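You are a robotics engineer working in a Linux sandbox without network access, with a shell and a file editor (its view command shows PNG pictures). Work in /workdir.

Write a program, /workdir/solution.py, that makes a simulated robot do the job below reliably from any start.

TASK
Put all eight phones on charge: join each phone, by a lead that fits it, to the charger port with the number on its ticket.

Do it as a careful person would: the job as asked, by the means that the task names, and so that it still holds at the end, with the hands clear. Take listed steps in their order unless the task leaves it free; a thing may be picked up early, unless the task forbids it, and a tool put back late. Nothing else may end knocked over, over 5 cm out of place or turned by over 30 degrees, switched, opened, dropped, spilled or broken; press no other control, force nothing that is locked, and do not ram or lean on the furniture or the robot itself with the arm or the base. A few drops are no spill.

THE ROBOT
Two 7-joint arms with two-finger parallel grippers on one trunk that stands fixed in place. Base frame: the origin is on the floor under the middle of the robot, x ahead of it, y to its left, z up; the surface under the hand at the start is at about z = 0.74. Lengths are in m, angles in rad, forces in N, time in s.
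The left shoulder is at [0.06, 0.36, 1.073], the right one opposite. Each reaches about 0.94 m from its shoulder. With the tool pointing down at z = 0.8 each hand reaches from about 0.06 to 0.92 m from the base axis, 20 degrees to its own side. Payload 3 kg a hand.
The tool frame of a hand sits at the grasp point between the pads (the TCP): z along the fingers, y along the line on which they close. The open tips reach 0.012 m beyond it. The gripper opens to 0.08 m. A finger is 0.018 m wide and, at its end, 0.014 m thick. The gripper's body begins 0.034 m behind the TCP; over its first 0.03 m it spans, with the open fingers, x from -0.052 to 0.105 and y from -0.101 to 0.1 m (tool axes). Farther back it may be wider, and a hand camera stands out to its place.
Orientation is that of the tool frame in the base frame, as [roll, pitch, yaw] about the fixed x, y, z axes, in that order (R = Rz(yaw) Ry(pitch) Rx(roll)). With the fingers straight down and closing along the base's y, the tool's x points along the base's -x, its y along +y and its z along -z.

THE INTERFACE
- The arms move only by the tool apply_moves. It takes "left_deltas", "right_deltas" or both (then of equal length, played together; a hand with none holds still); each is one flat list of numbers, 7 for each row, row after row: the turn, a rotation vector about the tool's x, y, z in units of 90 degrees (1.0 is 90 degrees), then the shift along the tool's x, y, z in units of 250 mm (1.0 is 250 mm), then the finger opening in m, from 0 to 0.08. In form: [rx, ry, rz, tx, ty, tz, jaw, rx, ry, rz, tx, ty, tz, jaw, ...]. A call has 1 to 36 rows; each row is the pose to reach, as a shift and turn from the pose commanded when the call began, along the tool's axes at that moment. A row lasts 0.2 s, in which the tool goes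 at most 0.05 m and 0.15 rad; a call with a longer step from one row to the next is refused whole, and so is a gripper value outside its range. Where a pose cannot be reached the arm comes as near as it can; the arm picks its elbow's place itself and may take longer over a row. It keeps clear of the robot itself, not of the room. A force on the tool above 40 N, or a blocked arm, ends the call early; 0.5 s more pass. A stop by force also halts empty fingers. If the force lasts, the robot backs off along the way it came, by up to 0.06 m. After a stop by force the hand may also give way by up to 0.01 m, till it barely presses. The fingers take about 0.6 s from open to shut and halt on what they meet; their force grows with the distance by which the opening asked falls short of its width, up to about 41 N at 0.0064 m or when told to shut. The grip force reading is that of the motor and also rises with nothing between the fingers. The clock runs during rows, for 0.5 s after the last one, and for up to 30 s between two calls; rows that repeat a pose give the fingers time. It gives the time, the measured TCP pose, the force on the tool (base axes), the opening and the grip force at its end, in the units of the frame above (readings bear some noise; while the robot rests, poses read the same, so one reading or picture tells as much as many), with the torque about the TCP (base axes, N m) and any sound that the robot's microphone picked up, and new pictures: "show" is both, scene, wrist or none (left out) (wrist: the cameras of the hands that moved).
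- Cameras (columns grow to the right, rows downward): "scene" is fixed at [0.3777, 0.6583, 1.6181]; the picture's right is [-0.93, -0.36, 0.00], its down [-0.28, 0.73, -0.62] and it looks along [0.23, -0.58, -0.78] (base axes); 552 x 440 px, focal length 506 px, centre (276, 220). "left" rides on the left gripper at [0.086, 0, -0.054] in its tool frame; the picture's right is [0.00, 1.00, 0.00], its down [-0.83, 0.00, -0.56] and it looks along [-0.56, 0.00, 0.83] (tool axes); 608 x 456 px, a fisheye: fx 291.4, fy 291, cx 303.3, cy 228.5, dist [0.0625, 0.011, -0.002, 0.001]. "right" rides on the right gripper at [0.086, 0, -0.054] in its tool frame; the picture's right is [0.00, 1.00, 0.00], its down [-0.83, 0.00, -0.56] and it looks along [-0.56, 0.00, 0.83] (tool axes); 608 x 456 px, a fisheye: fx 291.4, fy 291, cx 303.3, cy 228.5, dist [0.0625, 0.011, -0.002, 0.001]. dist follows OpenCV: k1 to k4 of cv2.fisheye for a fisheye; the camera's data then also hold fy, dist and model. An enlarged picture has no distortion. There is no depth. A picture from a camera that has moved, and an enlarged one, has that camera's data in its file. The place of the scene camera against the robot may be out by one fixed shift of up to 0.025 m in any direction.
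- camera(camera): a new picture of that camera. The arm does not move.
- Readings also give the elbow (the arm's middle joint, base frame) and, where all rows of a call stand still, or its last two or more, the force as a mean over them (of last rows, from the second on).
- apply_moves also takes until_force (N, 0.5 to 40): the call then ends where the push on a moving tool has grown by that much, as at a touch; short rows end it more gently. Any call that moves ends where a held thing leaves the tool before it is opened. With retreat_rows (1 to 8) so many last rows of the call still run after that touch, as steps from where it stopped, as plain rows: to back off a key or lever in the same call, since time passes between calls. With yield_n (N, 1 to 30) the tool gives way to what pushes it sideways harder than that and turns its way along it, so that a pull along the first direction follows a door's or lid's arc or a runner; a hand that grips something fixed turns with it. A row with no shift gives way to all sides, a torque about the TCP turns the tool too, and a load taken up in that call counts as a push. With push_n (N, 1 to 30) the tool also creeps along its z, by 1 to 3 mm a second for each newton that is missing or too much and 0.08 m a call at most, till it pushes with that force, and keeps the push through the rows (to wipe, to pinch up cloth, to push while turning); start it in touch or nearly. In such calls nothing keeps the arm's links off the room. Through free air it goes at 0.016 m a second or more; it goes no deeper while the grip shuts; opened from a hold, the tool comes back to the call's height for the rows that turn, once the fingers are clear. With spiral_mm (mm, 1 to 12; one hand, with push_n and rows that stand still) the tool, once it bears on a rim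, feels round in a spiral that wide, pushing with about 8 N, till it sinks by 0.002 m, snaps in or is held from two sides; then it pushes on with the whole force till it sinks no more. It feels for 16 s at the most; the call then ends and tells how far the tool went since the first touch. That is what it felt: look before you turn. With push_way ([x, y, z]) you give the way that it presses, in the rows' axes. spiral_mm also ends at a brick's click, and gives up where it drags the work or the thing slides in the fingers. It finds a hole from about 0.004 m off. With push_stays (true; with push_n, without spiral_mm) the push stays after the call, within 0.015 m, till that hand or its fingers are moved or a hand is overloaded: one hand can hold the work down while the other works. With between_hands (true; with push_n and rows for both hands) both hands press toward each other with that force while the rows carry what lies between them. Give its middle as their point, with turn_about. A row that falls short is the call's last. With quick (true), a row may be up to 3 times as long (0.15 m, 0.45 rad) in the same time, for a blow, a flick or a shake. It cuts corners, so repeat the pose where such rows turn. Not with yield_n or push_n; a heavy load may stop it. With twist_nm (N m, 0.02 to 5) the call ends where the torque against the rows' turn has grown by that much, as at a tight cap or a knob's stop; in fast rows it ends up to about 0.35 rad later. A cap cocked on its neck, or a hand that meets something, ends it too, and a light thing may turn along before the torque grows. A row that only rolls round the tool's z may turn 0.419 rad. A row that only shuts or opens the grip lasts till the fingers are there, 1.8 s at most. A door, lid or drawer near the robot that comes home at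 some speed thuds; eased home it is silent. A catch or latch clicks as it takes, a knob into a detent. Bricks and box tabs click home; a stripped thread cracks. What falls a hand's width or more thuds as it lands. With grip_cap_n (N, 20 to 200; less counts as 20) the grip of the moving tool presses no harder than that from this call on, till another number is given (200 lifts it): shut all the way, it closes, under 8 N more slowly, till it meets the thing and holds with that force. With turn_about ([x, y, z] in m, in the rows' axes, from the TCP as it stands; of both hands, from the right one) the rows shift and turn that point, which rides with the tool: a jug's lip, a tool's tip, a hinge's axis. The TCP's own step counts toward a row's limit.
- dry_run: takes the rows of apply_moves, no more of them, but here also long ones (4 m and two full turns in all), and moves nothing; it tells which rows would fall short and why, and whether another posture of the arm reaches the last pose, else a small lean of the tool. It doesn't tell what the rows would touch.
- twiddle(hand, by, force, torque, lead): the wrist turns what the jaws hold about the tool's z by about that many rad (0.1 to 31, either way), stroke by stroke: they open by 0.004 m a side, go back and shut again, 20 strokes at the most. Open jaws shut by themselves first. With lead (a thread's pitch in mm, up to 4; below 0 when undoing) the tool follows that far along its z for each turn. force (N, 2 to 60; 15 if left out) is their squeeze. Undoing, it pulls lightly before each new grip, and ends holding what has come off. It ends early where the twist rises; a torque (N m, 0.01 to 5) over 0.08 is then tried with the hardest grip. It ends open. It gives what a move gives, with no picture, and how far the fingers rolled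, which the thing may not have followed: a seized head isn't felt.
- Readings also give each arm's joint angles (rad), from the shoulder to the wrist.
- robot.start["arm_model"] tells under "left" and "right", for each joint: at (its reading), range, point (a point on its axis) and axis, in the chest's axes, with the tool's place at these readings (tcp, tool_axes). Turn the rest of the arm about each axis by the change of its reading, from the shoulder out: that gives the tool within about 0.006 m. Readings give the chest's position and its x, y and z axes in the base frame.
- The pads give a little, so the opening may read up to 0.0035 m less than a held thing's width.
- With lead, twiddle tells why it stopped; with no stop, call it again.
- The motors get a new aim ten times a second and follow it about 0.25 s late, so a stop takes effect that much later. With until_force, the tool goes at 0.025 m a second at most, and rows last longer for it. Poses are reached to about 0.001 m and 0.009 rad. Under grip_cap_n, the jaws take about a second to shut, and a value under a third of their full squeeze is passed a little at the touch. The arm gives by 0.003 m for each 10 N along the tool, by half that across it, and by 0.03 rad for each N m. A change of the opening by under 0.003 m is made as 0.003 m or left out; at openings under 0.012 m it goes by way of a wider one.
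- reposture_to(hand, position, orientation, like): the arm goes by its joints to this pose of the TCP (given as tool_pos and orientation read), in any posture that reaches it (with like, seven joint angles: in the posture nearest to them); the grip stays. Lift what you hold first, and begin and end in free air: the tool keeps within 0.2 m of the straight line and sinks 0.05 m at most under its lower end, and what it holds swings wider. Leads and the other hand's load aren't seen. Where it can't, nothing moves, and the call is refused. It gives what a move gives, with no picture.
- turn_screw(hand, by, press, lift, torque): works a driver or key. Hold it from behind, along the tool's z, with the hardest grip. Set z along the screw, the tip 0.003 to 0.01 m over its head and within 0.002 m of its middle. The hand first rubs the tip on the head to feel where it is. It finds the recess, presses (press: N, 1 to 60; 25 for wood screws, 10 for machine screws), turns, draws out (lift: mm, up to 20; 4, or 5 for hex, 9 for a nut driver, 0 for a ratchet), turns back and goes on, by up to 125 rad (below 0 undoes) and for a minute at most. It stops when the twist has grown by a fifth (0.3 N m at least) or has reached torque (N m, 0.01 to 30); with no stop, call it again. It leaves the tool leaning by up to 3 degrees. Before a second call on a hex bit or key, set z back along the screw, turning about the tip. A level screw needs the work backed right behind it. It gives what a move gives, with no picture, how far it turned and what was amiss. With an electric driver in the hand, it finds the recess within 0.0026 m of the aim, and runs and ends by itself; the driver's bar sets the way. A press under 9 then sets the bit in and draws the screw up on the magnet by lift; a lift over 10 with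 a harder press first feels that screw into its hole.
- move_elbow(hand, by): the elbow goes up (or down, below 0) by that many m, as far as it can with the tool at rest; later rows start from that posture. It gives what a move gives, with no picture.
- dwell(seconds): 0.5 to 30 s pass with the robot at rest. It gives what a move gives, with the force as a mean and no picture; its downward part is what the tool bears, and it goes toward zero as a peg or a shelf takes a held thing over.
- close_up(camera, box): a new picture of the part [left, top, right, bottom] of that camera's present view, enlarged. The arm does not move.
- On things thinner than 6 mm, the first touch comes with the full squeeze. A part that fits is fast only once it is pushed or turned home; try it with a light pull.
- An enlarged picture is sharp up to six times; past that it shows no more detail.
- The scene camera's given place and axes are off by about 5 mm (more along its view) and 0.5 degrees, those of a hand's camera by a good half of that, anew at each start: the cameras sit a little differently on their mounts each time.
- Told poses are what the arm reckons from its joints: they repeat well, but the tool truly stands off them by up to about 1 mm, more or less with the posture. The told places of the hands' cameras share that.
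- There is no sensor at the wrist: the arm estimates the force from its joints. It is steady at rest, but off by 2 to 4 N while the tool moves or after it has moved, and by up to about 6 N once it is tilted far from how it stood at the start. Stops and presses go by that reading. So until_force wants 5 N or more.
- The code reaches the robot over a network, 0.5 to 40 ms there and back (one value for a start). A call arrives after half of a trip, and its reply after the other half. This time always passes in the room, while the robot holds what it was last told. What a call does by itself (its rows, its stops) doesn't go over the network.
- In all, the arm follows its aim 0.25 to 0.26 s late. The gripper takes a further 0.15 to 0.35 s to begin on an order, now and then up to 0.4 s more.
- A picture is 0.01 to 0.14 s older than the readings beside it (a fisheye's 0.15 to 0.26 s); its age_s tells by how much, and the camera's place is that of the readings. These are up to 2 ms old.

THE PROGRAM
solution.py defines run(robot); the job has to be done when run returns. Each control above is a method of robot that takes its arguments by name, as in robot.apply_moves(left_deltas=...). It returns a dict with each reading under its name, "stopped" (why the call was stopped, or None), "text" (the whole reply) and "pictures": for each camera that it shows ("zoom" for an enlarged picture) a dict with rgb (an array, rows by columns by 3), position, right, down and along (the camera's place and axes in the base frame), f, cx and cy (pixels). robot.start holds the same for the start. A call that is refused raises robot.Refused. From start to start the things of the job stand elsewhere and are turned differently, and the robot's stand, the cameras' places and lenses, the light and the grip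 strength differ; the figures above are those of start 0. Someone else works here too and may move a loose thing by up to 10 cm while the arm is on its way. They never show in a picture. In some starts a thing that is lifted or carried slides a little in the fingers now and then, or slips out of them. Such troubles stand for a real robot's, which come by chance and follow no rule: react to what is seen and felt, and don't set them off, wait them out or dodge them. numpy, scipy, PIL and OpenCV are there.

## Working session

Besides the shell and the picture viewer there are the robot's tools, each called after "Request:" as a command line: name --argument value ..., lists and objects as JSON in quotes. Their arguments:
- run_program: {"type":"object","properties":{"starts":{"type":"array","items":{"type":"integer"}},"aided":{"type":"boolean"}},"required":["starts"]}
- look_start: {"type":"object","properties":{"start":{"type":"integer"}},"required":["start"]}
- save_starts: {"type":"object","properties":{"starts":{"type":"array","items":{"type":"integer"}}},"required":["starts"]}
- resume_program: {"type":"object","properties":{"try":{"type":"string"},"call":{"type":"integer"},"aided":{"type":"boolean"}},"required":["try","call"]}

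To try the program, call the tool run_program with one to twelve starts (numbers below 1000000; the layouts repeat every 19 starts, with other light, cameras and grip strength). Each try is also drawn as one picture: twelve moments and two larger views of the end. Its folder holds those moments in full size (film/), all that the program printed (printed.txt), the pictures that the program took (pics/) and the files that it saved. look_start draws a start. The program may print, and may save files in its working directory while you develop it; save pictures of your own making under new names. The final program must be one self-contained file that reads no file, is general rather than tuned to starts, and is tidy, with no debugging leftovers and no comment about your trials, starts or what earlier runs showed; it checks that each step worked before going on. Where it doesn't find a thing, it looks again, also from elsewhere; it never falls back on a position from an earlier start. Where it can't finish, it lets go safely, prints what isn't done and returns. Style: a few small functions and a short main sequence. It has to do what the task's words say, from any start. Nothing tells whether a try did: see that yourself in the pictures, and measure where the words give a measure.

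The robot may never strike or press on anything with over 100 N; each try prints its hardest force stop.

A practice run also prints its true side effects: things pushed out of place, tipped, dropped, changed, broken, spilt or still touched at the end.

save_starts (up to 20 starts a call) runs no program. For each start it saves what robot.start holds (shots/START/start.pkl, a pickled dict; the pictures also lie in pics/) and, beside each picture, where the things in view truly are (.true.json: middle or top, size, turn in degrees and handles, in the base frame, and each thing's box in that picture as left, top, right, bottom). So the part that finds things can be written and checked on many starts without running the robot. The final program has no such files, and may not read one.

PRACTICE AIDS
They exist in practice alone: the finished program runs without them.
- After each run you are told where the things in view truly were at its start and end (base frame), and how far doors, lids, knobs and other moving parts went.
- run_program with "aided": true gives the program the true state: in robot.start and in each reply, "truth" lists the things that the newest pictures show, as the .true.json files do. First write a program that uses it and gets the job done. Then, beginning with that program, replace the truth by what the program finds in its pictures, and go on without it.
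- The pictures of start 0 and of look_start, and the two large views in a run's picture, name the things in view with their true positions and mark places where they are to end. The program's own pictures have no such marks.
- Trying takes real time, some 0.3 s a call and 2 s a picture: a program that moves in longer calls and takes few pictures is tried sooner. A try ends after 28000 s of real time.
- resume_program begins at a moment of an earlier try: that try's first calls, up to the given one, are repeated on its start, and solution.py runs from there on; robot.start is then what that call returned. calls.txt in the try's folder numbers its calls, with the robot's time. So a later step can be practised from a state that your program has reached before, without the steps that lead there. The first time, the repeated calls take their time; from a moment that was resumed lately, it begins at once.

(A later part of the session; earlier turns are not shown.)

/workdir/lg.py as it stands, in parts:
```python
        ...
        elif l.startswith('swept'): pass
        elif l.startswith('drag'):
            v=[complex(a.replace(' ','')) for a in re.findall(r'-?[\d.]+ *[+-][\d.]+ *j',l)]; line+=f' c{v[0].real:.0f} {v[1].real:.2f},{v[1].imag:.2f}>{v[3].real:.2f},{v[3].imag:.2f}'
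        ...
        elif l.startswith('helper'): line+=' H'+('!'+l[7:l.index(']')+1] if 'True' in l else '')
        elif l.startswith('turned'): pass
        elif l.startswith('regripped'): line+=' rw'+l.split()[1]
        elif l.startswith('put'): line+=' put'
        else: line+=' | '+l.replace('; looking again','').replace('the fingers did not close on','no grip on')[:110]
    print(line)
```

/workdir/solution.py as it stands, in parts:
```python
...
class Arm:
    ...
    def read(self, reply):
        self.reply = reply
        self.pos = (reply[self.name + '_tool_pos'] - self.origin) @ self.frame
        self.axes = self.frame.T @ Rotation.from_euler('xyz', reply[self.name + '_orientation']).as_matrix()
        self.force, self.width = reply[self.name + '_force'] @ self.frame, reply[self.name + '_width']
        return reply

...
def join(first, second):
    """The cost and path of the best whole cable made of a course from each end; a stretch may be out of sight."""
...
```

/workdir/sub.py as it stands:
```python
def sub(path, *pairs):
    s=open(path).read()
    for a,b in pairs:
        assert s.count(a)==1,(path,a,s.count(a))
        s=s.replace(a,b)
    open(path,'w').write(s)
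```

```bash
cd /workdir && cat src/f_hands.py
```

```text
# ---------------------------------------------------------------- picking up and laying down

GAP = 0.0025    # between an open finger and the plug
HANGING = 0.5   # the height of the hand at which a lead hangs clear of the table
STIFFNESS = 2600    # of the arm in a level push, in N/m

# How a plug is held: its middle in the tool frame, the hand's lean at which it lies level, its roll,
# and whether it was set square in the fingers rather than picked off the table.
Hold = namedtuple('Hold', 'kind middle lean roll square')


def take_post(arm):
    """Bring the camera high over this arm's side of the table."""
    arm.jaw = 0.08
    arm.rise(0.18)
    arm.jaw, post = 0.03, (np.array([0.11, arm.side * 0.335, 0.39]), tool_axes(0, -0.35))
    arm.move(*post, rest=2)
    arm.unwind()
    arm.go(*post)


def look_down(arm):
    """A map of this arm's side of the table, seen from its post."""
    xs, ys = (-0.21, 0.045, 0.3), np.sort(arm.side * np.array([-0.03, 0.27, 0.57]))
    views = [arm.look(plane([0, 0, 0], [1, 0, 0], [0, 1, 0], xs[i:i + 2], ys[j:j + 2]), 0.004) for i in (0, 1) for j in (0, 1)]
    arm.views = views  # dev
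    return Map(views, [xs[0], ys[0]], [xs[2], ys[2]])


def hover(arm, place, axes):
    """Bring the hand over a place on the table."""
    if arm.pos[2] > 0.17:
        arm.go(spot(place, 0.16), axes)
    arm.go(spot(place, 0.06), axes, rest=2)


def touch_down(arm, pos, axes):
    """Lower the hand to a place on the table, slowly and by feel at the end."""
    arm.go(pos + 0.016 * UP, axes, step=0.02)
    arm.move(pos, axes, until_force=7, rest=1)


def let_go(arm, by=0.012):
    """Open the fingers by so much and draw the hand straight up."""
    arm.grip(min(arm.width + by, 0.08))
    arm.move(arm.pos + 0.045 * UP, step=0.02)


def inspect(arm, plug, yaw):
    """Look at a plug from close by, aslant and then from behind; gives how exactly it lies."""
    place, views = flat(plug.pos), []
    asides = place + 1j * np.exp(1j * yaw) * arm.side * np.array([0.08, -0.08, 0.05, -0.05, 0.025, -0.025, 0])
    for where in (asides[np.argmax(hand_fits(arm, asides, yaw, 0.06))], place):
        hover(arm, where, tool_axes(yaw))
        views.append(arm.look(plug.pos, 0.04))
    seen = measure(views, plug)
    note('pair', *views, plug, seen); print('close', seen.kind.name, seen.kind.shade, 'at', seen.pos, 'd', (1e3 * (seen.pos - plug.pos)).round(1), 'hd %.2f yaw %.2f roll %.2f pitch %.2f low %.1f score %.2f' % (seen.heading, yaw, seen.roll, seen.pitch, seen.low * 1e3, seen.score), seen.fits)  # dev
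    if seen.score < (0.45 if plug.kind.shade == WHITE else 0.2) or abs(flat(seen.pos) - place) > 0.012:
        raise Failed('the plug is no longer where it was seen')
    return seen


def take_plug(arm, plug, yaw, lean):
    """Grip a plug, if possible so that it lies level when the hand leans by this much, and raise it."""
    about = np.pi * (abs(wrap(yaw - plug.heading)) > np.pi / 2)
    pitch = 0 if about else np.clip(lean + plug.pitch, -0.35 * ramp(plug.pos[0], 0.2, 0.12), lean + 0.05)
    skew, width = abs(wrap(yaw + about - plug.heading)), plug.kind.width * np.cos(plug.roll) + plug.kind.height * abs(np.sin(plug.roll))
    opening = arm.jaw = width / np.cos(skew) + 0.018 * np.tan(skew) + 2 * GAP
    axes, middle = tool_axes(yaw, pitch), plug.pos + GRIP_AT * plug.axes[:, 0]
    roll = plug.roll * (plug.kind.name != 'round')
    depth = min(plug.kind.height / 2 + 0.0015 * abs(np.sin(roll)), middle[2] - 0.0006 - 0.009 * abs(np.sin(pitch)))
    pos = middle + (depth - FINGER_TIP) * axes[:, 2]
    touch_down(arm, pos, axes)
    print('down', (1e3 * (arm.pos - pos)).round(1), arm.reply['stopped'] is not None, 'depth %.1f' % (1e3 * depth))  # dev
    if arm.pos[2] > pos[2] + depth + 0.0008:
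        raise Failed('a finger came down on something')
    arm.grip(0)
    print('width %.1f of %.1f' % (1e3 * arm.width, 1e3 * width))  # dev
    if arm.width > width + 0.0003:      # a cable has got in between: grip above it
        arm.grip(opening)
        arm.move(pos + depth * UP, axes, rest=1)
        arm.grip(0)
        print('again %.1f' % (1e3 * arm.width))  # dev
    if abs(roll) > 0.6 and arm.holds(plug.kind.height):     # the squeeze has set it on edge
        roll = np.sign(roll) * np.pi / 2
    elif abs(roll) < 0.6 and arm.holds(plug.kind.width - 0.0012):   # or flat
        roll = 0.0
    elif not (width - 0.003 < arm.width < width + 0.0003 or holds_square(arm, plug.kind)):
        raise Failed('the fingers did not close on the plug alone')
    hold = Hold(plug.kind, (plug.pos - arm.pos) @ tool_axes(plug.heading, pitch) * [1, 0, 1], pitch - plug.pitch, roll, False)
    arm.go(arm.pos + 0.02 * UP - 0.003 * plug.axes[:, 0], step=0.01)
    return hold


def take_cable(arm, table, grip):
    """Pinch a cable that lies on the table."""
    table.tried.append(grip.place)
    arm.jaw = grip.opening
    hover(arm, grip.place, tool_axes(grip.yaw))
    touch_down(arm, spot(grip.place, FINGER_TIP + 0.0002), tool_axes(grip.yaw))
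    arm.grip(0)
    print('cable', round(arm.pos[2], 4), arm.width)  # dev
    if not 0.0006 < arm.width < 0.003:
        raise Failed('the fingers did not close on the cable alone')


def drag(arm, table, pull):
    """Pull a lead along the table by its cable."""
    note('drag', pull.grip.place, pull.grip.yaw, pull.goal, pull.yaw); print('drag', np.round([pull.cost, pull.grip.place, pull.grip.yaw, pull.goal, pull.yaw], 3))  # dev
    take_cable(arm, table, pull.grip)
    arm.move(spot(pull.grip.place, 0.025), step=0.012)
    arm.move(spot(pull.goal, 0.025), tool_axes(pull.yaw), step=0.005, until_force=8)
    print('dragged', arm.reply['stopped'] is not None, round(abs(flat(arm.pos) - pull.goal), 3))  # dev
    arm.move(spot(flat(arm.pos), 0.016), until_force=7, rest=1)
    let_go(arm)


def lift_off(arm):
    """Raise the held plug from the table, on this side of the rack."""
    arm.go(arm.pos + [-0.012, -arm.side * 0.005, 0.035], step=0.02)
    y = abs(arm.pos[1])
    arm.go(np.array([min(arm.pos[0], 0.12), arm.side * min(y, max(y - 0.05, 0.32)), 0.14]), step=0.03)


def hang_out(arm, place, yaw, burden):
    """Lift the held lead till it hangs over a place; if others lay on it, shake them off over the middle of the table."""
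    arm.go(np.array([min(arm.pos[0], 0.15), np.clip(arm.pos[1], -0.38, 0.38), 0.2]), step=0.02)
    if burden > 0.3:
        arm.go(spot(0.12 + 0.33j * arm.side, HANGING), tool_axes(yaw), step=0.02)
        note('hang', arm.look([spot(place), spot(place, 0.25)], 0.15), place); print('shake')  # dev
        arm.play([(np.zeros(3), row % 2 * 0.05 * UP) for row in range(1, 9)], quick=True)
    arm.go(spot(place, HANGING), tool_axes(yaw), step=0.02, rest=3)
    print('hang', np.round(place, 3)); note('hang', arm.look([spot(place), spot(place, 0.25)], 0.15), place)  # dev


def put_down(arm, place, yaw, lean=0.0):
    """Lay what the hand holds on the table."""
    print('put', np.round(place, 3), round(yaw, 2), round(lean, 2))  # dev
    axes = tool_axes(yaw, np.clip(lean, 0, 0.14))
    arm.rise(0.06)
    arm.go(spot(place, np.clip(arm.pos[2], 0.06, 0.14)), axes, step=0.025)
    touch_down(arm, spot(place, 0.0145), axes)
    let_go(arm)


def leave_rack(arm):
    """Lift what the hand holds clear of the rack and the charger."""
    arm.go(np.array([min(arm.pos[0], 0.17), arm.pos[1], max(arm.pos[2], 0.13)]), step=0.02)


def give_up(arm):
    """After a step that failed: lay down whatever the hand carries, and raise the hand."""
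    if arm.jaw == 0 and arm.width > 0.0006 and arm.pos[2] > 0.025:
        with suppress(Failed):
            leave_rack(arm)
            return put_down(arm, 0.08 + 0.36j * arm.side, 0.5 * arm.side)
    let_go(arm, 0.012 if abs(arm.pos[1]) > 0.19 else 0.004)


# ---------------------------------------------------------------- plugging in

# The tries at a port: how far the plug's nose is raised, how far it is trusted that the plug shows low or high
# in the fingers, and which way the port is swept first.
TRIES = [(0.0, (0, 0.5), 0), (-0.04, (1, 1), 1), (0.06, (0, 0), -1)]


class Shifted(Failed):
    """The plug has slid or tilted in the fingers."""


def lean_for(arm, port):
    """How far the hand has to lean forward to reach a port."""
    return 0.14 * (abs(flat(port) - arm.shoulder) > FAR)


def fit_for(hold, least):
    """Whether a plug held like this can be pushed into a port at which the hand has to lean by least."""
    return abs(hold.roll) < 0.08 and least - (0.06 if hold.kind.name == 'A' else 0.25) < hold.lean < 0.35


def holds_square(arm, kind):
    """Whether the fingers are shut on the sides of such a plug; a round one may be turned any way."""
    return arm.holds(kind.width) or (kind.name == 'round' and arm.holds(kind.width + 0.0026))


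def facing(arm, hold, gap=0.0):
    """The pose in which the other hand, pointing at the held plug's tip, has its fingers round the body's front."""
    axes = arm.axes @ tool_axes(0, hold.lean).T @ turn(roll=hold.roll)
    return (arm.pos + arm.axes @ hold.middle + (FINGER_TIP + 0.004 + gap) * axes[:, 0],
            axes @ [[0, 0, -1], [-arm.side, 0, 0], [0, arm.side, 0]])


def regrip(arm, helper, hold, lean):
    """Have the other hand take the held plug and turn it square to the fingers, which then grip it anew."""
    kind = hold.kind
    hold = hold._replace(roll=hold.roll + np.pi * arm.side * (kind.name == 'C' and arm.side * hold.roll < -0.9))
    square = Hold(kind, np.array([GRIP_AT, 0, FINGER_TIP - kind.height / 2 - 0.0005]), lean, 0.0, True)
    if arm.pos[2] < 0.3:
        arm.go(np.array([0.04, arm.side * min(abs(arm.pos[1]), 0.25), 0.2]), tool_axes())
    arm.go(np.array([0.04, arm.side * 0.08, 0.26]), tool_axes(-arm.side * np.pi / 2, 0.7 + hold.lean), rest=2)
    try:
        helper.jaw = kind.height + 0.024
        helper.go(*facing(arm, hold, 0.1))
        helper.go(*facing(arm, hold, 0.025), step=0.02, rest=1)
        helper.move(*facing(arm, hold), until_force=7, rest=1)
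        print('helper', (1e3 * (helper.pos - facing(arm, hold)[0])).round(1), helper.reply['stopped'] is not None, 'roll %.2f' % hold.roll)  # dev
        helper.grip(0)
        print('helper width %.1f' % (1e3 * helper.width)); note('g', arm.look(arm.pos + arm.axes @ [-0.006, 0, 0.008], 0.026))  # dev
        if not kind.height - 0.0022 < helper.width < kind.height + 0.003:
            raise Failed('the other hand did not get hold of the plug')
        arm.grip(kind.width + 0.009)
        helper.move(*facing(arm, square), rest=2)
        print('turned', (1e3 * (helper.pos - facing(arm, square)[0])).round(1), 'width %.1f' % (1e3 * helper.width))  # dev
        arm.grip(0)
    finally:
        helper.grip(kind.height + 0.009)
        helper.move(helper.pos - 0.08 * helper.axes[:, 2], step=0.02)
        park(helper)
    print('regripped %.1f' % (1e3 * arm.width)); note('g', arm.look(arm.pos + arm.axes @ [-0.006, 0, 0.008], 0.026))  # dev
    arm.go(np.array([0.06, arm.side * 0.2, 0.2]), tool_axes(0, lean))
    if not holds_square(arm, kind):
        raise Failed('the plug did not sit square in the fingers')
    return square


def approach(arm, at_mouth, axes):
    """Bring the held plug before a port; gives whether nothing was in the way."""
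    if np.linalg.norm(arm.pos - at_mouth) > 0.02:
        arm.go(spot(flat(at_mouth) - 0.021, max(at_mouth[2] + 0.025, 0.12)), axes, step=0.025)
        arm.go(at_mouth + [-0.013, 0, 0.02], axes, step=0.03)
    arm.move(at_mouth - [0.009, 0, 0], axes, until_force=10, rest=2)
    if arm.width < 0.004:
        raise Failed('the plug slipped out of the fingers')
    return np.linalg.norm(arm.pos - at_mouth + [0.009, 0, 0]) < 0.003


def sight(arm, hold, port):
    """Look along the held plug at a port.

    Gives by how much more than reckoned the port lies to the plug's left and the plug is raised, and whether the port shows."""
    middle = arm.pos + arm.axes @ hold.middle
    plug, view = Plug(hold.kind, *middle[:2], 0, z=middle[2]), arm.look(arm.pos + arm.axes @ [-0.006, 0, 0.008], 0.026)
    seen, score = find_port(view, port, hold.kind.name)
    shows = score > PLAIN / 2
    aside = (seen - port)[1] * shows - aside_in_grip(view, plug)
    lift = lift_in_grip(view, plug) - 0.3 * max(arm.width - hold.kind.width, 0)
    note('port', view, hold.kind, arm.pos, arm.axes, hold.middle, None); print('port', 'lift %.1f' % (1e3 * lift), 'aside %.1f' % (1e3 * aside), 'score %.2f' % score, arm.width)  # dev
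    return aside, lift, shows


def sweep(arm, at_mouth, axes, way):
    """Wipe the held plug's tip across a phone's port, to push aside a cable that may hang there."""
    arm.go(at_mouth + [-0.008, 0.013 * way, 0.0025], axes, step=0.01)
    arm.move(arm.pos + [0.014, 0, 0], axes, until_force=6, step=0.001)
    print('touch', (1e3 * (arm.pos - at_mouth)).round(1))  # dev
    arm.move(arm.pos - [0.001, 0, 0], axes)
    arm.move(arm.pos - [0, 0.026 * way, 0], axes, until_force=10)
    print('swept', (1e3 * (arm.pos - at_mouth)).round(1)); note('g', arm.look(arm.pos + arm.axes @ [-0.006, 0, 0.008], 0.026))  # dev


def push_home(arm, kind, at_mouth, axes):
    """Push the held plug into the port before it, gently till it has found its way; gives whether it snapped in."""
    arm.go(at_mouth - [0.003, 0, 0], axes, step=0.003)
    arm.heard('snap')
    goal = at_mouth + [kind.tip + 0.009, 0, 0]
    for force in (9, 24, 33):
        arm.move(goal, axes, until_force=force, step=0.001)
        print('push', force, arm.reply['stopped'] is not None, (1e3 * (arm.pos - at_mouth)).round(1), arm.sounds)  # dev
        if arm.heard('snap'):
            return True
        if force > 9 and not 0.002 < arm.pos[0] - at_mouth[0] < kind.tip + 0.004:
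            break
        goal[1:] = arm.pos[1:] - [0, 0.0005 * (kind.name == 'round')]
    note('stuck', arm.look(arm.pos + arm.axes @ [-0.006, 0, 0.008], 0.026))  # dev
    return False


def release(arm, by):
    """Take back what the arm has given under a push, and open the fingers by so much."""
    arm.move(arm.pos + [min(arm.force[0], 0) / STIFFNESS, 0, 0], rest=1)
    let_go(arm, by)


def try_port(arm, hold, port, tilt, trust, way):
    """One try at a port, with the plug's nose raised by tilt and after a sweep this way; gives whether it snapped in."""
    axes = tool_axes(0, hold.lean + tilt - 0.03 * (hold.kind.name == 'round'))
    at_mouth = port - axes @ hold.middle - axes @ tool_axes(0, hold.lean)[0] * (BODY + hold.kind.tip)
    if not approach(arm, at_mouth, axes):
        print('not there', (1e3 * (arm.pos - at_mouth)).round(1))  # dev
        leave_rack(arm)
        return False
    aside, lift, _ = sight(arm, hold, port)
    if abs(lift) > 0.003 and (way or not hold.square):
        raise Shifted
    # A round plug is kept a little low, as it can else lift its light phone over the cradle's brackets.
    at_mouth += [0, aside, np.clip(-lift * trust[int(lift > 0)], -0.0025, 0.0025) - 0.0008 * (hold.kind.name == 'round')]
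    if way and hold.kind.name != 'A':
        sweep(arm, at_mouth, axes, way * arm.side)
    if push_home(arm, hold.kind, at_mouth, axes):
        return True
    too_far = hold.kind.name != 'A' and arm.pos[0] - at_mouth[0] > hold.kind.tip + 0.004
    arm.move(at_mouth - [0.012, 0, 0], axes, step=0.003, rest=1)
    if too_far and not sight(arm, hold, port)[2]:
        raise Failed('the phone has given way')
    return False


def plug_in(arm, helper, hold, phone, end):
    """Plug the held plug into its port and let it go; if it won't go in, try other ways and then a new grip."""
    port = phone.ports[end]
    for grips in range(3):
        if grips or not fit_for(hold, lean_for(arm, port)):
            hold = regrip(arm, helper, hold, lean_for(arm, port))
        with suppress(Shifted):
            if any(try_port(arm, hold, port, *way) for way in TRIES):
                release(arm, 0.004)
                phone.seated[end] = True
                note('done', arm.look(port - [0.02, 0, 0], 0.04)); print('== in', phone.number, end, round(arm.reply['time']))  # dev
                return
        leave_rack(arm)
    raise Failed(f'the {hold.kind.name} plug for ticket {phone.number} did not snap in')


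def grip_seated(arm, phone, end):
    """Grip the plug that sits in a port; gives how it is held. If the fingers find none there, it is struck off."""
    kind, port, frame = phone.kinds[end], phone.ports[end], phone.axes if end else np.eye(3)
    hold = Hold(kind, np.array([GRIP_AT, 0, FINGER_TIP - kind.height / 2]), lean_for(arm, port), 0.0, True)
    axes = frame @ tool_axes(0, hold.lean)
    pos = port - axes @ hold.middle - BODY * frame[:, 0]
    arm.rise(0.18)
    arm.go(spot(flat(pos) - 0.012, 0.2), axes)
    for room, aside in ((0.01, 0), (0.003, 0), (0.003, 0.001), (0.003, -0.001)):     # neighbours may leave little room
        arm.jaw = kind.width + room
        arm.go(pos + [0, aside, 0.016], axes, step=0.03, rest=2)
        arm.move(pos + [0, aside, 0], axes, until_force=10, rest=1)
        print('at plug', (1e3 * (arm.pos - pos)).round(1))  # dev
        if arm.pos[2] < pos[2] + 0.002:
            break
    else:
        raise Failed('the fingers found no room beside a plug')
    hold = hold._replace(middle=hold.middle + (pos - arm.pos) @ axes * [1, 0, 1])
    arm.grip(0)
    print('at plug', arm.width); note('g', arm.look(arm.pos + arm.axes @ [-0.006, 0, 0.008], 0.04))  # dev
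    if arm.width < kind.width - 0.004:
        phone.seated[end] = False
        let_go(arm)
        raise Failed(f'the {kind.name} plug for ticket {phone.number} has come out')
    return hold


def unplug(arm, phone, end):
    """Grip the plug that sits in a port and draw it out; gives how it is held."""
    hold = grip_seated(arm, phone, end)
    if not holds_square(arm, hold.kind) or not arm.move(arm.pos - 0.02 * (phone.axes if end else np.eye(3))[:, 0], step=0.002, rest=1):
        let_go(arm, 0.004)
        raise Failed('the plug did not come out of its port')
    phone.seated[end] = False
    leave_rack(arm)
    return hold
```

```bash
cd /workdir && python - <<'E'
from sub import sub
sub('lg.py',("        elif l.startswith('turned'): pass\n","""        elif l.startswith('turned'): pass
        elif l.startswith('glance'):
            v=[float(a) for a in re.findall(r'-?[\\d.]+',l)]
            if min(v)<.5: line+=' GL%.2f'%min(v)
        elif l.startswith('tickets'):
            v=[float(a) for a in re.findall(r'-?[\\d.]+',l[:l.index(']')])]
            if min(v)<.55: line+='\\n   '+l.replace('array','')[:200]
        elif l.startswith('seats'): line+='\\n   '+' '.join(w for w in l.split() if 'A:' not in w or float(w.split(':')[1])<.6).replace('0.','.')
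        elif l.startswith('at plug'): line+=(' pw%.1f'%(1e3*float(l.split()[2])) if '[' not in l else '')
        elif l.startswith('press'): line+=' pr'+l.split()[3]
"""),("        elif l.startswith('drag'):","        elif l.startswith('dragged'): line+=' STOP'+l.split()[2] if 'True' in l else ''\n        elif l.startswith('drag'):"))
E
python -c "import ast;ast.parse(open('/workdir/solution.py').read())" && tail -25 solution.py | head -8; python lg.py 053 | cut -c1-200 | head -20
```

```text
def save_state(arms, extra=None):
    pickle.dump(([(a.origin, a.frame, a.mount_error, a.mount_pos, a.mount_axes, {k: v for k, v in a.lens.items()}) for a in arms], extra), open('state.pkl', 'wb'))
def load_state(robot, run):
    st, extra = pickle.load(open('/workdir/runs/%s/state.pkl' % run, 'rb')); arms = []
    for name, (o, f, e, mp, ma, lens) in zip(('left', 'right'), st):
        a = Arm.__new__(Arm); a.robot, a.name, a.side = robot, name, 1 if name == 'left' else -1
        a.reply, a.lens, a.mount_error, a.mount_pos, a.mount_axes = robot.start, lens, e, mp, ma
        a.sounds = _snd; a.posture = [0.056, -0.356, -0.014, 2.199, -0.005, 1.299, 0.044]; a.use_frame(o, f); a.jaw = round(a.width, 3); arms.append(a)
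##### 053_start41

#8 t78 AC,AC,AC,Ar GRIP(0.09,0.36,-0.22) A w15.1 h0.13+0.39 #11 L-0.8 y-1.6 s2.8 IN40
#13 t126 AC,AC,A*C,Ar GRIP(0.09,0.32,2.22) C sk-0.3 r0.15 p-0.17 dn1.4 w11.1 #15 L0.6 y-1.1 s3.3 IN41
#17 t173 AC,AC,Ar GRIP(0.20,0.44,-0.36) A s0.51 w15.1 h0.12+0.4 #20 L0.0 y-1.6 s2.8 IN20
#22 t218 AC,AC,A*r GRIP(0.08,0.40,1.98) r sk-0.1 r-0.12 s0.44 w8.6 #24 L-2.6 y-1.4 s4.7 IN21
#26 t259 AC,AC GRIP(0.13,0.30,-0.44) A w15.1 h0.12+0.4 #29 L-0.8 y-1.4 s1.8 NO24:4.8 IN30
#31 t306 AC,A*C GRIP(0.09,0.40,1.49) C w11.1 #33 L-0.6 y-1.1 s4.4 IN31
#35 t346 AC PULL(0.18,0.24,-0.18) c2 0.07,0.25>-0.02,0.34 cw1.9
#37 t368 AC GRIP(0.08,0.29,-0.63) A w15.1 h0.12+0.4 #40 L-0.2 y-1.4 s2.8 IN10
#42 t409 A*C GRIP(0.09,0.41,1.86) C r0.13 dn-0.2 w11.3 H hw6.2 rw11.1 #46 L-1.4 y-1.0 s4.3 IN11
#57 t486 AC,AC,AC,Ar GRIP(0.25,-0.37,0.67) A sk-0.2 w15.4 h0.14-0.4 #60 L-1.4 y-1.1 s5.1 IN50
#62 t531 AC,AC,A*C,Ar PULL(0.09,-0.38,-1.57) c2 0.09,-0.31>-0.04,-0.22 | !! 543.4 right [ 0.0894 -0.3088  0.0124] stopped in row 1 (right hand): the force on the tool passed its limit cw2.7 | no grip 
#64 t552 AC,AC,A*C,Ar GRIP(0.09,-0.38,-1.57) C r0.11 p-0.21 w11.3 H hw6.5 rw11.1 #68 L0.6 y-1.1 s4. IN51
#70 t621 AC,AC,Ar PULL(0.25,-0.21,0.51) c3 0.05,-0.28>0.00,-0.46 cw1.9
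#72 t644 AC,AC,Ar GRIP(0.14,-0.30,0.99) A p-0.08 w15.4 h0.1-0.41 #75 L-1.4 y-1.4 s5.2 IN70
#77 t688 AC,A*C,Ar GRIP(0.07,-0.41,-1.61) C r0.63 w12.4 H hw6.5 rw11.3 #81 L-1.2 y-1.4 s1.1 IN71
#83 t760 AC,Ar GRIP(0.11,-0.36,-0.56) A w15.1 h0.12-0.4 #86 L0.2 y-1.6 s3.5 IN80
#88 t802 A*C!,Ar GRIP(0.09,-0.39,-1.4) C r1.56 w6.2 H hw6.2 rw11.1 #92 L2.0 y-1.3 s-2.5 NO24:-2.2 #94 L3.2 y-1.3? H hw6.5 rw11.1 #97 L0.8 y-0.5 s-3.5 NO24:-1.1 #99 L0.8 y-1.3 SWEEP s2.2 NO24:5.9 IN81
#102 t935 Ar GRIP(0.13,-0.26,-0.43) A sk2.4 r0.11 s0.59 w15.4 put
```

Request:
run_program --starts '[45,46,47,48,49,50]'

```text
start 45: the program ran to its end; ended at 1034 s after 755 calls; force stops 0; side effects: none; picture: runs/068_start45/film.png
truly, at the start (base frame, m): short white lead middle [0.676, 0.291, 0.743]; white usb a plug middle [0.832, 0.325, 0.744], turned -84.0 degrees; white usb c plug middle [0.768, 0.286, 0.743], turned -85.0 degrees; short white lead middle [0.635, -0.35, 0.742]; white usb a plug middle [0.774, -0.273, 0.744], turned -65.0 degrees; white usb c plug middle [0.728, -0.329, 0.743], turned -69.0 degrees; short black lead middle [0.632, 0.405, 0.743]; black usb a plug middle [0.793, 0.414, 0.744], turned -91.0 degrees; black round plug middle [0.723, 0.384, 0.745], turned -93.0 degrees; short white lead middle [0.567, -0.393, 0.743]; white usb a plug middle [0.722, -0.369, 0.744], turned -81.0 degrees; white usb c plug middle [0.663, -0.403, 0.743], turned -86.0 degrees; short white lead middle [0.566, 0.379, 0.743]; white usb a plug middle [0.721, 0.345, 0.744], turned -104.0 degrees; white usb c plug middle [0.65, 0.331, 0.743], turned -106.0 degrees; short black lead middle [0.554, -0.25, 0.742]
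truly, at the end (base frame, m): short white lead middle [0.627, 0.11, 0.812]; white usb a plug middle [0.785, 0.023, 0.876], turned -91.0 degrees; white usb c plug middle [0.548, 0.108, 0.774], turned -90.0 degrees; short white lead middle [0.617, -0.188, 0.785]; white usb a plug middle [0.785, -0.137, 0.876], turned -90.0 degrees; white usb c plug middle [0.562, -0.157, 0.77], turned -90.0 degrees; short black lead middle [0.65, 0.094, 0.815]; black usb a plug middle [0.785, 0.055, 0.876], turned -89.0 degrees; black round plug middle [0.663, 0.019, 0.822], turned -90.0 degrees; short white lead middle [0.635, -0.143, 0.815]; white usb a plug middle [0.785, -0.106, 0.876], turned -87.0 degrees; white usb c plug middle [0.662, -0.069, 0.819], turned -90.0 degrees; short white lead middle [0.668, 0.093, 0.83]; white usb a plug middle [0.785, -0.009, 0.876], turned -91.0 degrees; white usb c plug middle [0.651, 0.103, 0.824], turned -87.0 degrees; short black lead middle [0.618, -0.128, 0.804]

start 46: the program ran to its end; ended at 1671 s after 1124 calls; force stops 0; side effects: none; picture: runs/068_start46/film.png
truly, at the start (base frame, m): short white lead middle [0.499, 0.297, 0.742]; white usb a plug middle [0.662, 0.287, 0.744], turned -98.0 degrees; white usb c plug middle [0.583, 0.268, 0.743], turned -96.0 degrees; short white lead middle [0.453, -0.312, 0.742]; white usb a plug middle [0.61, -0.327, 0.744], turned -99.0 degrees; white usb c plug middle [0.542, -0.346, 0.743], turned -101.0 degrees; short black lead middle [0.528, 0.465, 0.739]; black usb a plug middle [0.677, 0.407, 0.744], turned -116.0 degrees; black round plug middle [0.605, 0.407, 0.745], turned -116.0 degrees; short white lead middle [0.501, -0.388, 0.742]; white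 usb a plug middle [0.66, -0.375, 0.744], turned -90.0 degrees; white usb c plug middle [0.593, -0.407, 0.743], turned -90.0 degrees; short white lead middle [0.428, 0.401, 0.742]; white usb a plug middle [0.579, 0.349, 0.744], turned -114.0 degrees; white usb c plug middle [0.505, 0.347, 0.743], turned -114.0 degrees; short black lead middle [0.511, -0.261, 0.742]
truly, at the end (base frame, m): short white lead middle [0.506, 0.081, 0.801]; white usb a plug middle [0.685, 0.024, 0.876], turned -92.0 degrees; white usb c plug middle [0.45, 0.107, 0.774], turned 91.0 degrees; short white lead middle [0.538, -0.118, 0.809]; white usb a plug middle [0.684, -0.04, 0.876], turned -93.0 degrees; white usb c plug middle [0.562, -0.157, 0.819], turned -90.0 degrees; short black lead middle [0.547, 0.098, 0.809]; black usb a plug middle [0.684, 0.055, 0.875], turned -87.0 degrees; black round plug middle [0.562, 0.02, 0.821], turned 34.0 degrees; short white lead middle [0.532, -0.126, 0.82]; white usb a plug middle [0.685, -0.105, 0.876], turned -88.0 degrees; white usb c plug middle [0.562, -0.069, 0.82], turned 90.0 degrees; short white lead middle [0.553, 0.032, 0.816]; white usb a plug middle [0.684, -0.008, 0.875], turned -92.0 degrees; white usb c plug middle [0.54, 0.08, 0.8], turned -1.0 degrees; short black lead middle [0.51, -0.102, 0.801]

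start 47: the program ran to its end; ended at 1080 s after 790 calls; force stops 1, the hardest at 43 N; side effects: none; picture: runs/068_start47/film.png
truly, at the start (base frame, m): short white lead middle [0.35, 0.272, 0.741]; white usb a plug middle [0.5, 0.219, 0.744], turned -114.0 degrees; white usb c plug middle [0.427, 0.217, 0.743], turned -114.0 degrees; short white lead middle [0.489, -0.351, 0.742]; white usb a plug middle [0.649, -0.353, 0.744], turned -95.0 degrees; white usb c plug middle [0.578, -0.376, 0.743], turned -98.0 degrees; short black lead middle [0.474, 0.436, 0.718]; black usb a plug middle [0.616, 0.375, 0.744], turned -118.0 degrees; black round plug middle [0.543, 0.379, 0.745], turned -121.0 degrees; short white lead middle [0.481, -0.392, 0.743]; white usb a plug middle [0.642, -0.414, 0.744], turned -101.0 degrees; white usb c plug middle [0.562, -0.429, 0.743], turned -102.0 degrees; short white lead middle [0.534, 0.386, 0.742]; white usb a plug middle [0.663, 0.297, 0.744], turned -125.0 degrees; white usb c plug middle [0.59, 0.309, 0.743], turned -125.0 degrees; short black lead middle [0.44, -0.289, 0.742]
truly, at the end (base frame, m): short white lead middle [0.465, 0.045, 0.811]; white usb a plug middle [0.635, -0.026, 0.876], turned -93.0 degrees; white usb c plug middle [0.407, 0.059, 0.774], turned -81.0 degrees; short white lead middle [0.489, -0.194, 0.81]; white usb a plug middle [0.635, -0.156, 0.876], turned 93.0 degrees; white usb c plug middle [0.512, -0.119, 0.819], turned -90.0 degrees; short black lead middle [0.496, 0.047, 0.812]; black usb a plug middle [0.635, 0.005, 0.876], turned -90.0 degrees; black round plug middle [0.513, -0.031, 0.822], turned 93.0 degrees; short white lead middle [0.477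, -0.159, 0.801]; white usb a plug middle [0.635, -0.09, 0.876], turned -92.0 degrees; white usb c plug middle [0.512, -0.207, 0.819], turned -90.0 degrees; short white lead middle [0.508, 0.042, 0.822]; white usb a plug middle [0.635, -0.058, 0.876], turned -93.0 degrees; white usb c plug middle [0.471, 0.048, 0.823], turned -93.0 degrees; short black lead middle [0.464, -0.145, 0.8]

start 48: the program ran to its end; ended at 1079 s after 779 calls; force stops 0; side effects: none; picture: runs/068_start48/film.png
truly, at the start (base frame, m): short white lead middle [0.592, 0.246, 0.742]; white usb a plug middle [0.73, 0.25, 0.744], turned -66.0 degrees; white usb c plug middle [0.682, 0.194, 0.743], turned -66.0 degrees; short white lead middle [0.564, -0.309, 0.742]; white usb a plug middle [0.723, -0.294, 0.744], turned -90.0 degrees; white usb c plug middle [0.657, -0.327, 0.743], turned -90.0 degrees; short black lead middle [0.56, 0.462, 0.74]; black usb a plug middle [0.707, 0.401, 0.744], turned -117.0 degrees; black round plug middle [0.635, 0.402, 0.745], turned -117.0 degrees; short white lead middle [0.483, -0.365, 0.742]; white usb a plug middle [0.643, -0.357, 0.744], turned -92.0 degrees; white usb c plug middle [0.575, -0.386, 0.743], turned -92.0 degrees; short white lead middle [0.462, 0.349, 0.742]; white usb a plug middle [0.621, 0.361, 0.744], turned -91.0 degrees; white usb c plug middle [0.555, 0.33, 0.743], turned -91.0 degrees; short black lead middle [0.556, -0.244, 0.742]
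truly, at the end (base frame, m): short white lead middle [0.544, 0.117, 0.81]; white usb a plug middle [0.685, 0.023, 0.876], turned -90.0 degrees; white usb c plug middle [0.461, 0.106, 0.769], turned -90.0 degrees; short white lead middle [0.52, -0.189, 0.785]; white usb a plug middle [0.685, -0.137, 0.876], turned -90.0 degrees; white usb c plug middle [0.461, -0.157, 0.769], turned -90.0 degrees; short black lead middle [0.56, 0.095, 0.823]; black usb a plug middle [0.685, 0.055, 0.876], turned -91.0 degrees; black round plug middle [0.563, 0.019, 0.822], turned -90.0 degrees; short white lead middle [0.531, -0.142, 0.818]; white usb a plug middle [0.685, -0.106, 0.876], turned -87.0 degrees; white usb c plug middle [0.561, -0.069, 0.819], turned -89.0 degrees; short white lead middle [0.577, 0.089, 0.828]; white usb a plug middle [0.685, -0.008, 0.876], turned -93.0 degrees; white usb c plug middle [0.561, 0.107, 0.819], turned -90.0 degrees; short black lead middle [0.52, -0.132, 0.81]

start 49: the program ran to its end; ended at 1064 s after 757 calls; force stops 0; side effects: none; picture: runs/068_start49/film.png
truly, at the start (base frame, m): short white lead middle [0.468, 0.108, 0.742]; white usb a plug middle [0.624, 0.142, 0.744], turned -83.0 degrees; white usb c plug middle [0.563, 0.102, 0.743], turned -83.0 degrees; short white lead middle [0.456, -0.397, 0.742]; white usb a plug middle [0.615, -0.388, 0.744], turned -94.0 degrees; white usb c plug middle [0.548, -0.416, 0.743], turned -94.0 degrees; short black lead middle [0.419, 0.311, 0.742]; black usb a plug middle [0.577, 0.338, 0.744], turned -85.0 degrees; black round plug middle [0.515, 0.301, 0.745], turned -85.0 degrees; short white lead middle [0.416, -0.459, 0.742]; white usb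 a plug middle [0.575, -0.473, 0.744], turned -100.0 degrees; white usb c plug middle [0.504, -0.493, 0.743], turned -100.0 degrees; short white lead middle [0.447, 0.274, 0.742]; white usb a plug middle [0.606, 0.275, 0.744], turned -109.0 degrees; white usb c plug middle [0.533, 0.265, 0.743], turned -109.0 degrees; short black lead middle [0.383, -0.347, 0.742]
truly, at the end (base frame, m): short white lead middle [0.431, 0.0, 0.806]; white usb a plug middle [0.585, -0.013, 0.876], turned -90.0 degrees; white usb c plug middle [0.362, -0.081, 0.769], turned -90.0 degrees; short white lead middle [0.42, -0.272, 0.798]; white usb a plug middle [0.585, -0.237, 0.876], turned -90.0 degrees; white usb c plug middle [0.362, -0.257, 0.769], turned 90.0 degrees; short black lead middle [0.463, -0.007, 0.822]; black usb a plug middle [0.585, -0.045, 0.876], turned -88.0 degrees; black round plug middle [0.464, -0.081, 0.822], turned -90.0 degrees; short white lead middle [0.435, -0.216, 0.814]; white usb a plug middle [0.585, -0.14, 0.876], turned -91.0 degrees; white usb c plug middle [0.461, -0.256, 0.819], turned -90.0 degrees; short white lead middle [0.477, -0.013, 0.827]; white usb a plug middle [0.584, -0.108, 0.876], turned -94.0 degrees; white usb c plug middle [0.462, 0.007, 0.819], turned -90.0 degrees; short black lead middle [0.417, -0.229, 0.807]

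start 50: the program ran to its end; ended at 1733 s after 1254 calls; force stops 1, the hardest at 54 N; side effects: none; picture: runs/068_start50/film.png
truly, at the start (base frame, m): short white lead middle [0.412, 0.207, 0.742]; white usb a plug middle [0.558, 0.209, 0.744], turned -102.0 degrees; white usb c plug middle [0.516, 0.183, 0.743], turned -96.0 degrees; short white lead middle [0.307, -0.38, 0.742]; white usb a plug middle [0.462, -0.419, 0.744], turned -109.0 degrees; white usb c plug middle [0.389, -0.428, 0.743], turned -109.0 degrees; short black lead middle [0.298, 0.356, 0.739]; black usb a plug middle [0.441, 0.286, 0.744], turned -121.0 degrees; black round plug middle [0.369, 0.292, 0.745], turned -121.0 degrees; short white lead middle [0.289, -0.476, 0.741]; white usb a plug middle [0.448, -0.463, 0.744], turned -90.0 degrees; white usb c plug middle [0.382, -0.495, 0.743], turned -90.0 degrees; short white lead middle [0.299, 0.261, 0.742]; white usb a plug middle [0.46, 0.239, 0.744], turned -103.0 degrees; white usb c plug middle [0.372, 0.193, 0.744], turned -107.0 degrees; short black lead middle [0.46, -0.349, 0.742]
truly, at the end (base frame, m): short white lead middle [0.449, -0.016, 0.816]; white usb a plug middle [0.585, -0.077, 0.875], turned -90.0 degrees; white usb c plug middle [0.411, 0.09, 0.764], turned -154.0 degrees; short white lead middle [0.396, -0.267, 0.793]; white usb a plug middle [0.585, -0.237, 0.876], turned -90.0 degrees; white usb c plug middle [0.362, -0.257, 0.77], turned -90.0 degrees; short black lead middle [0.449, -0.005, 0.806]; black usb a plug middle [0.584, -0.044, 0.875], turned -92.0 degrees; black round plug middle [0.463, -0.082, 0.823], turned 83.0 degrees; short white lead middle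 [0.418, -0.194, 0.815]; white usb a plug middle [0.585, -0.141, 0.876], turned -89.0 degrees; white usb c plug middle [0.462, -0.257, 0.819], turned -90.0 degrees; short white lead middle [0.388, -0.032, 0.796]; white usb a plug middle [0.585, -0.109, 0.875], turned -90.0 degrees; white usb c plug middle [0.286, 0.007, 0.751], turned -101.0 degrees; short black lead middle [0.413, -0.223, 0.807]
```

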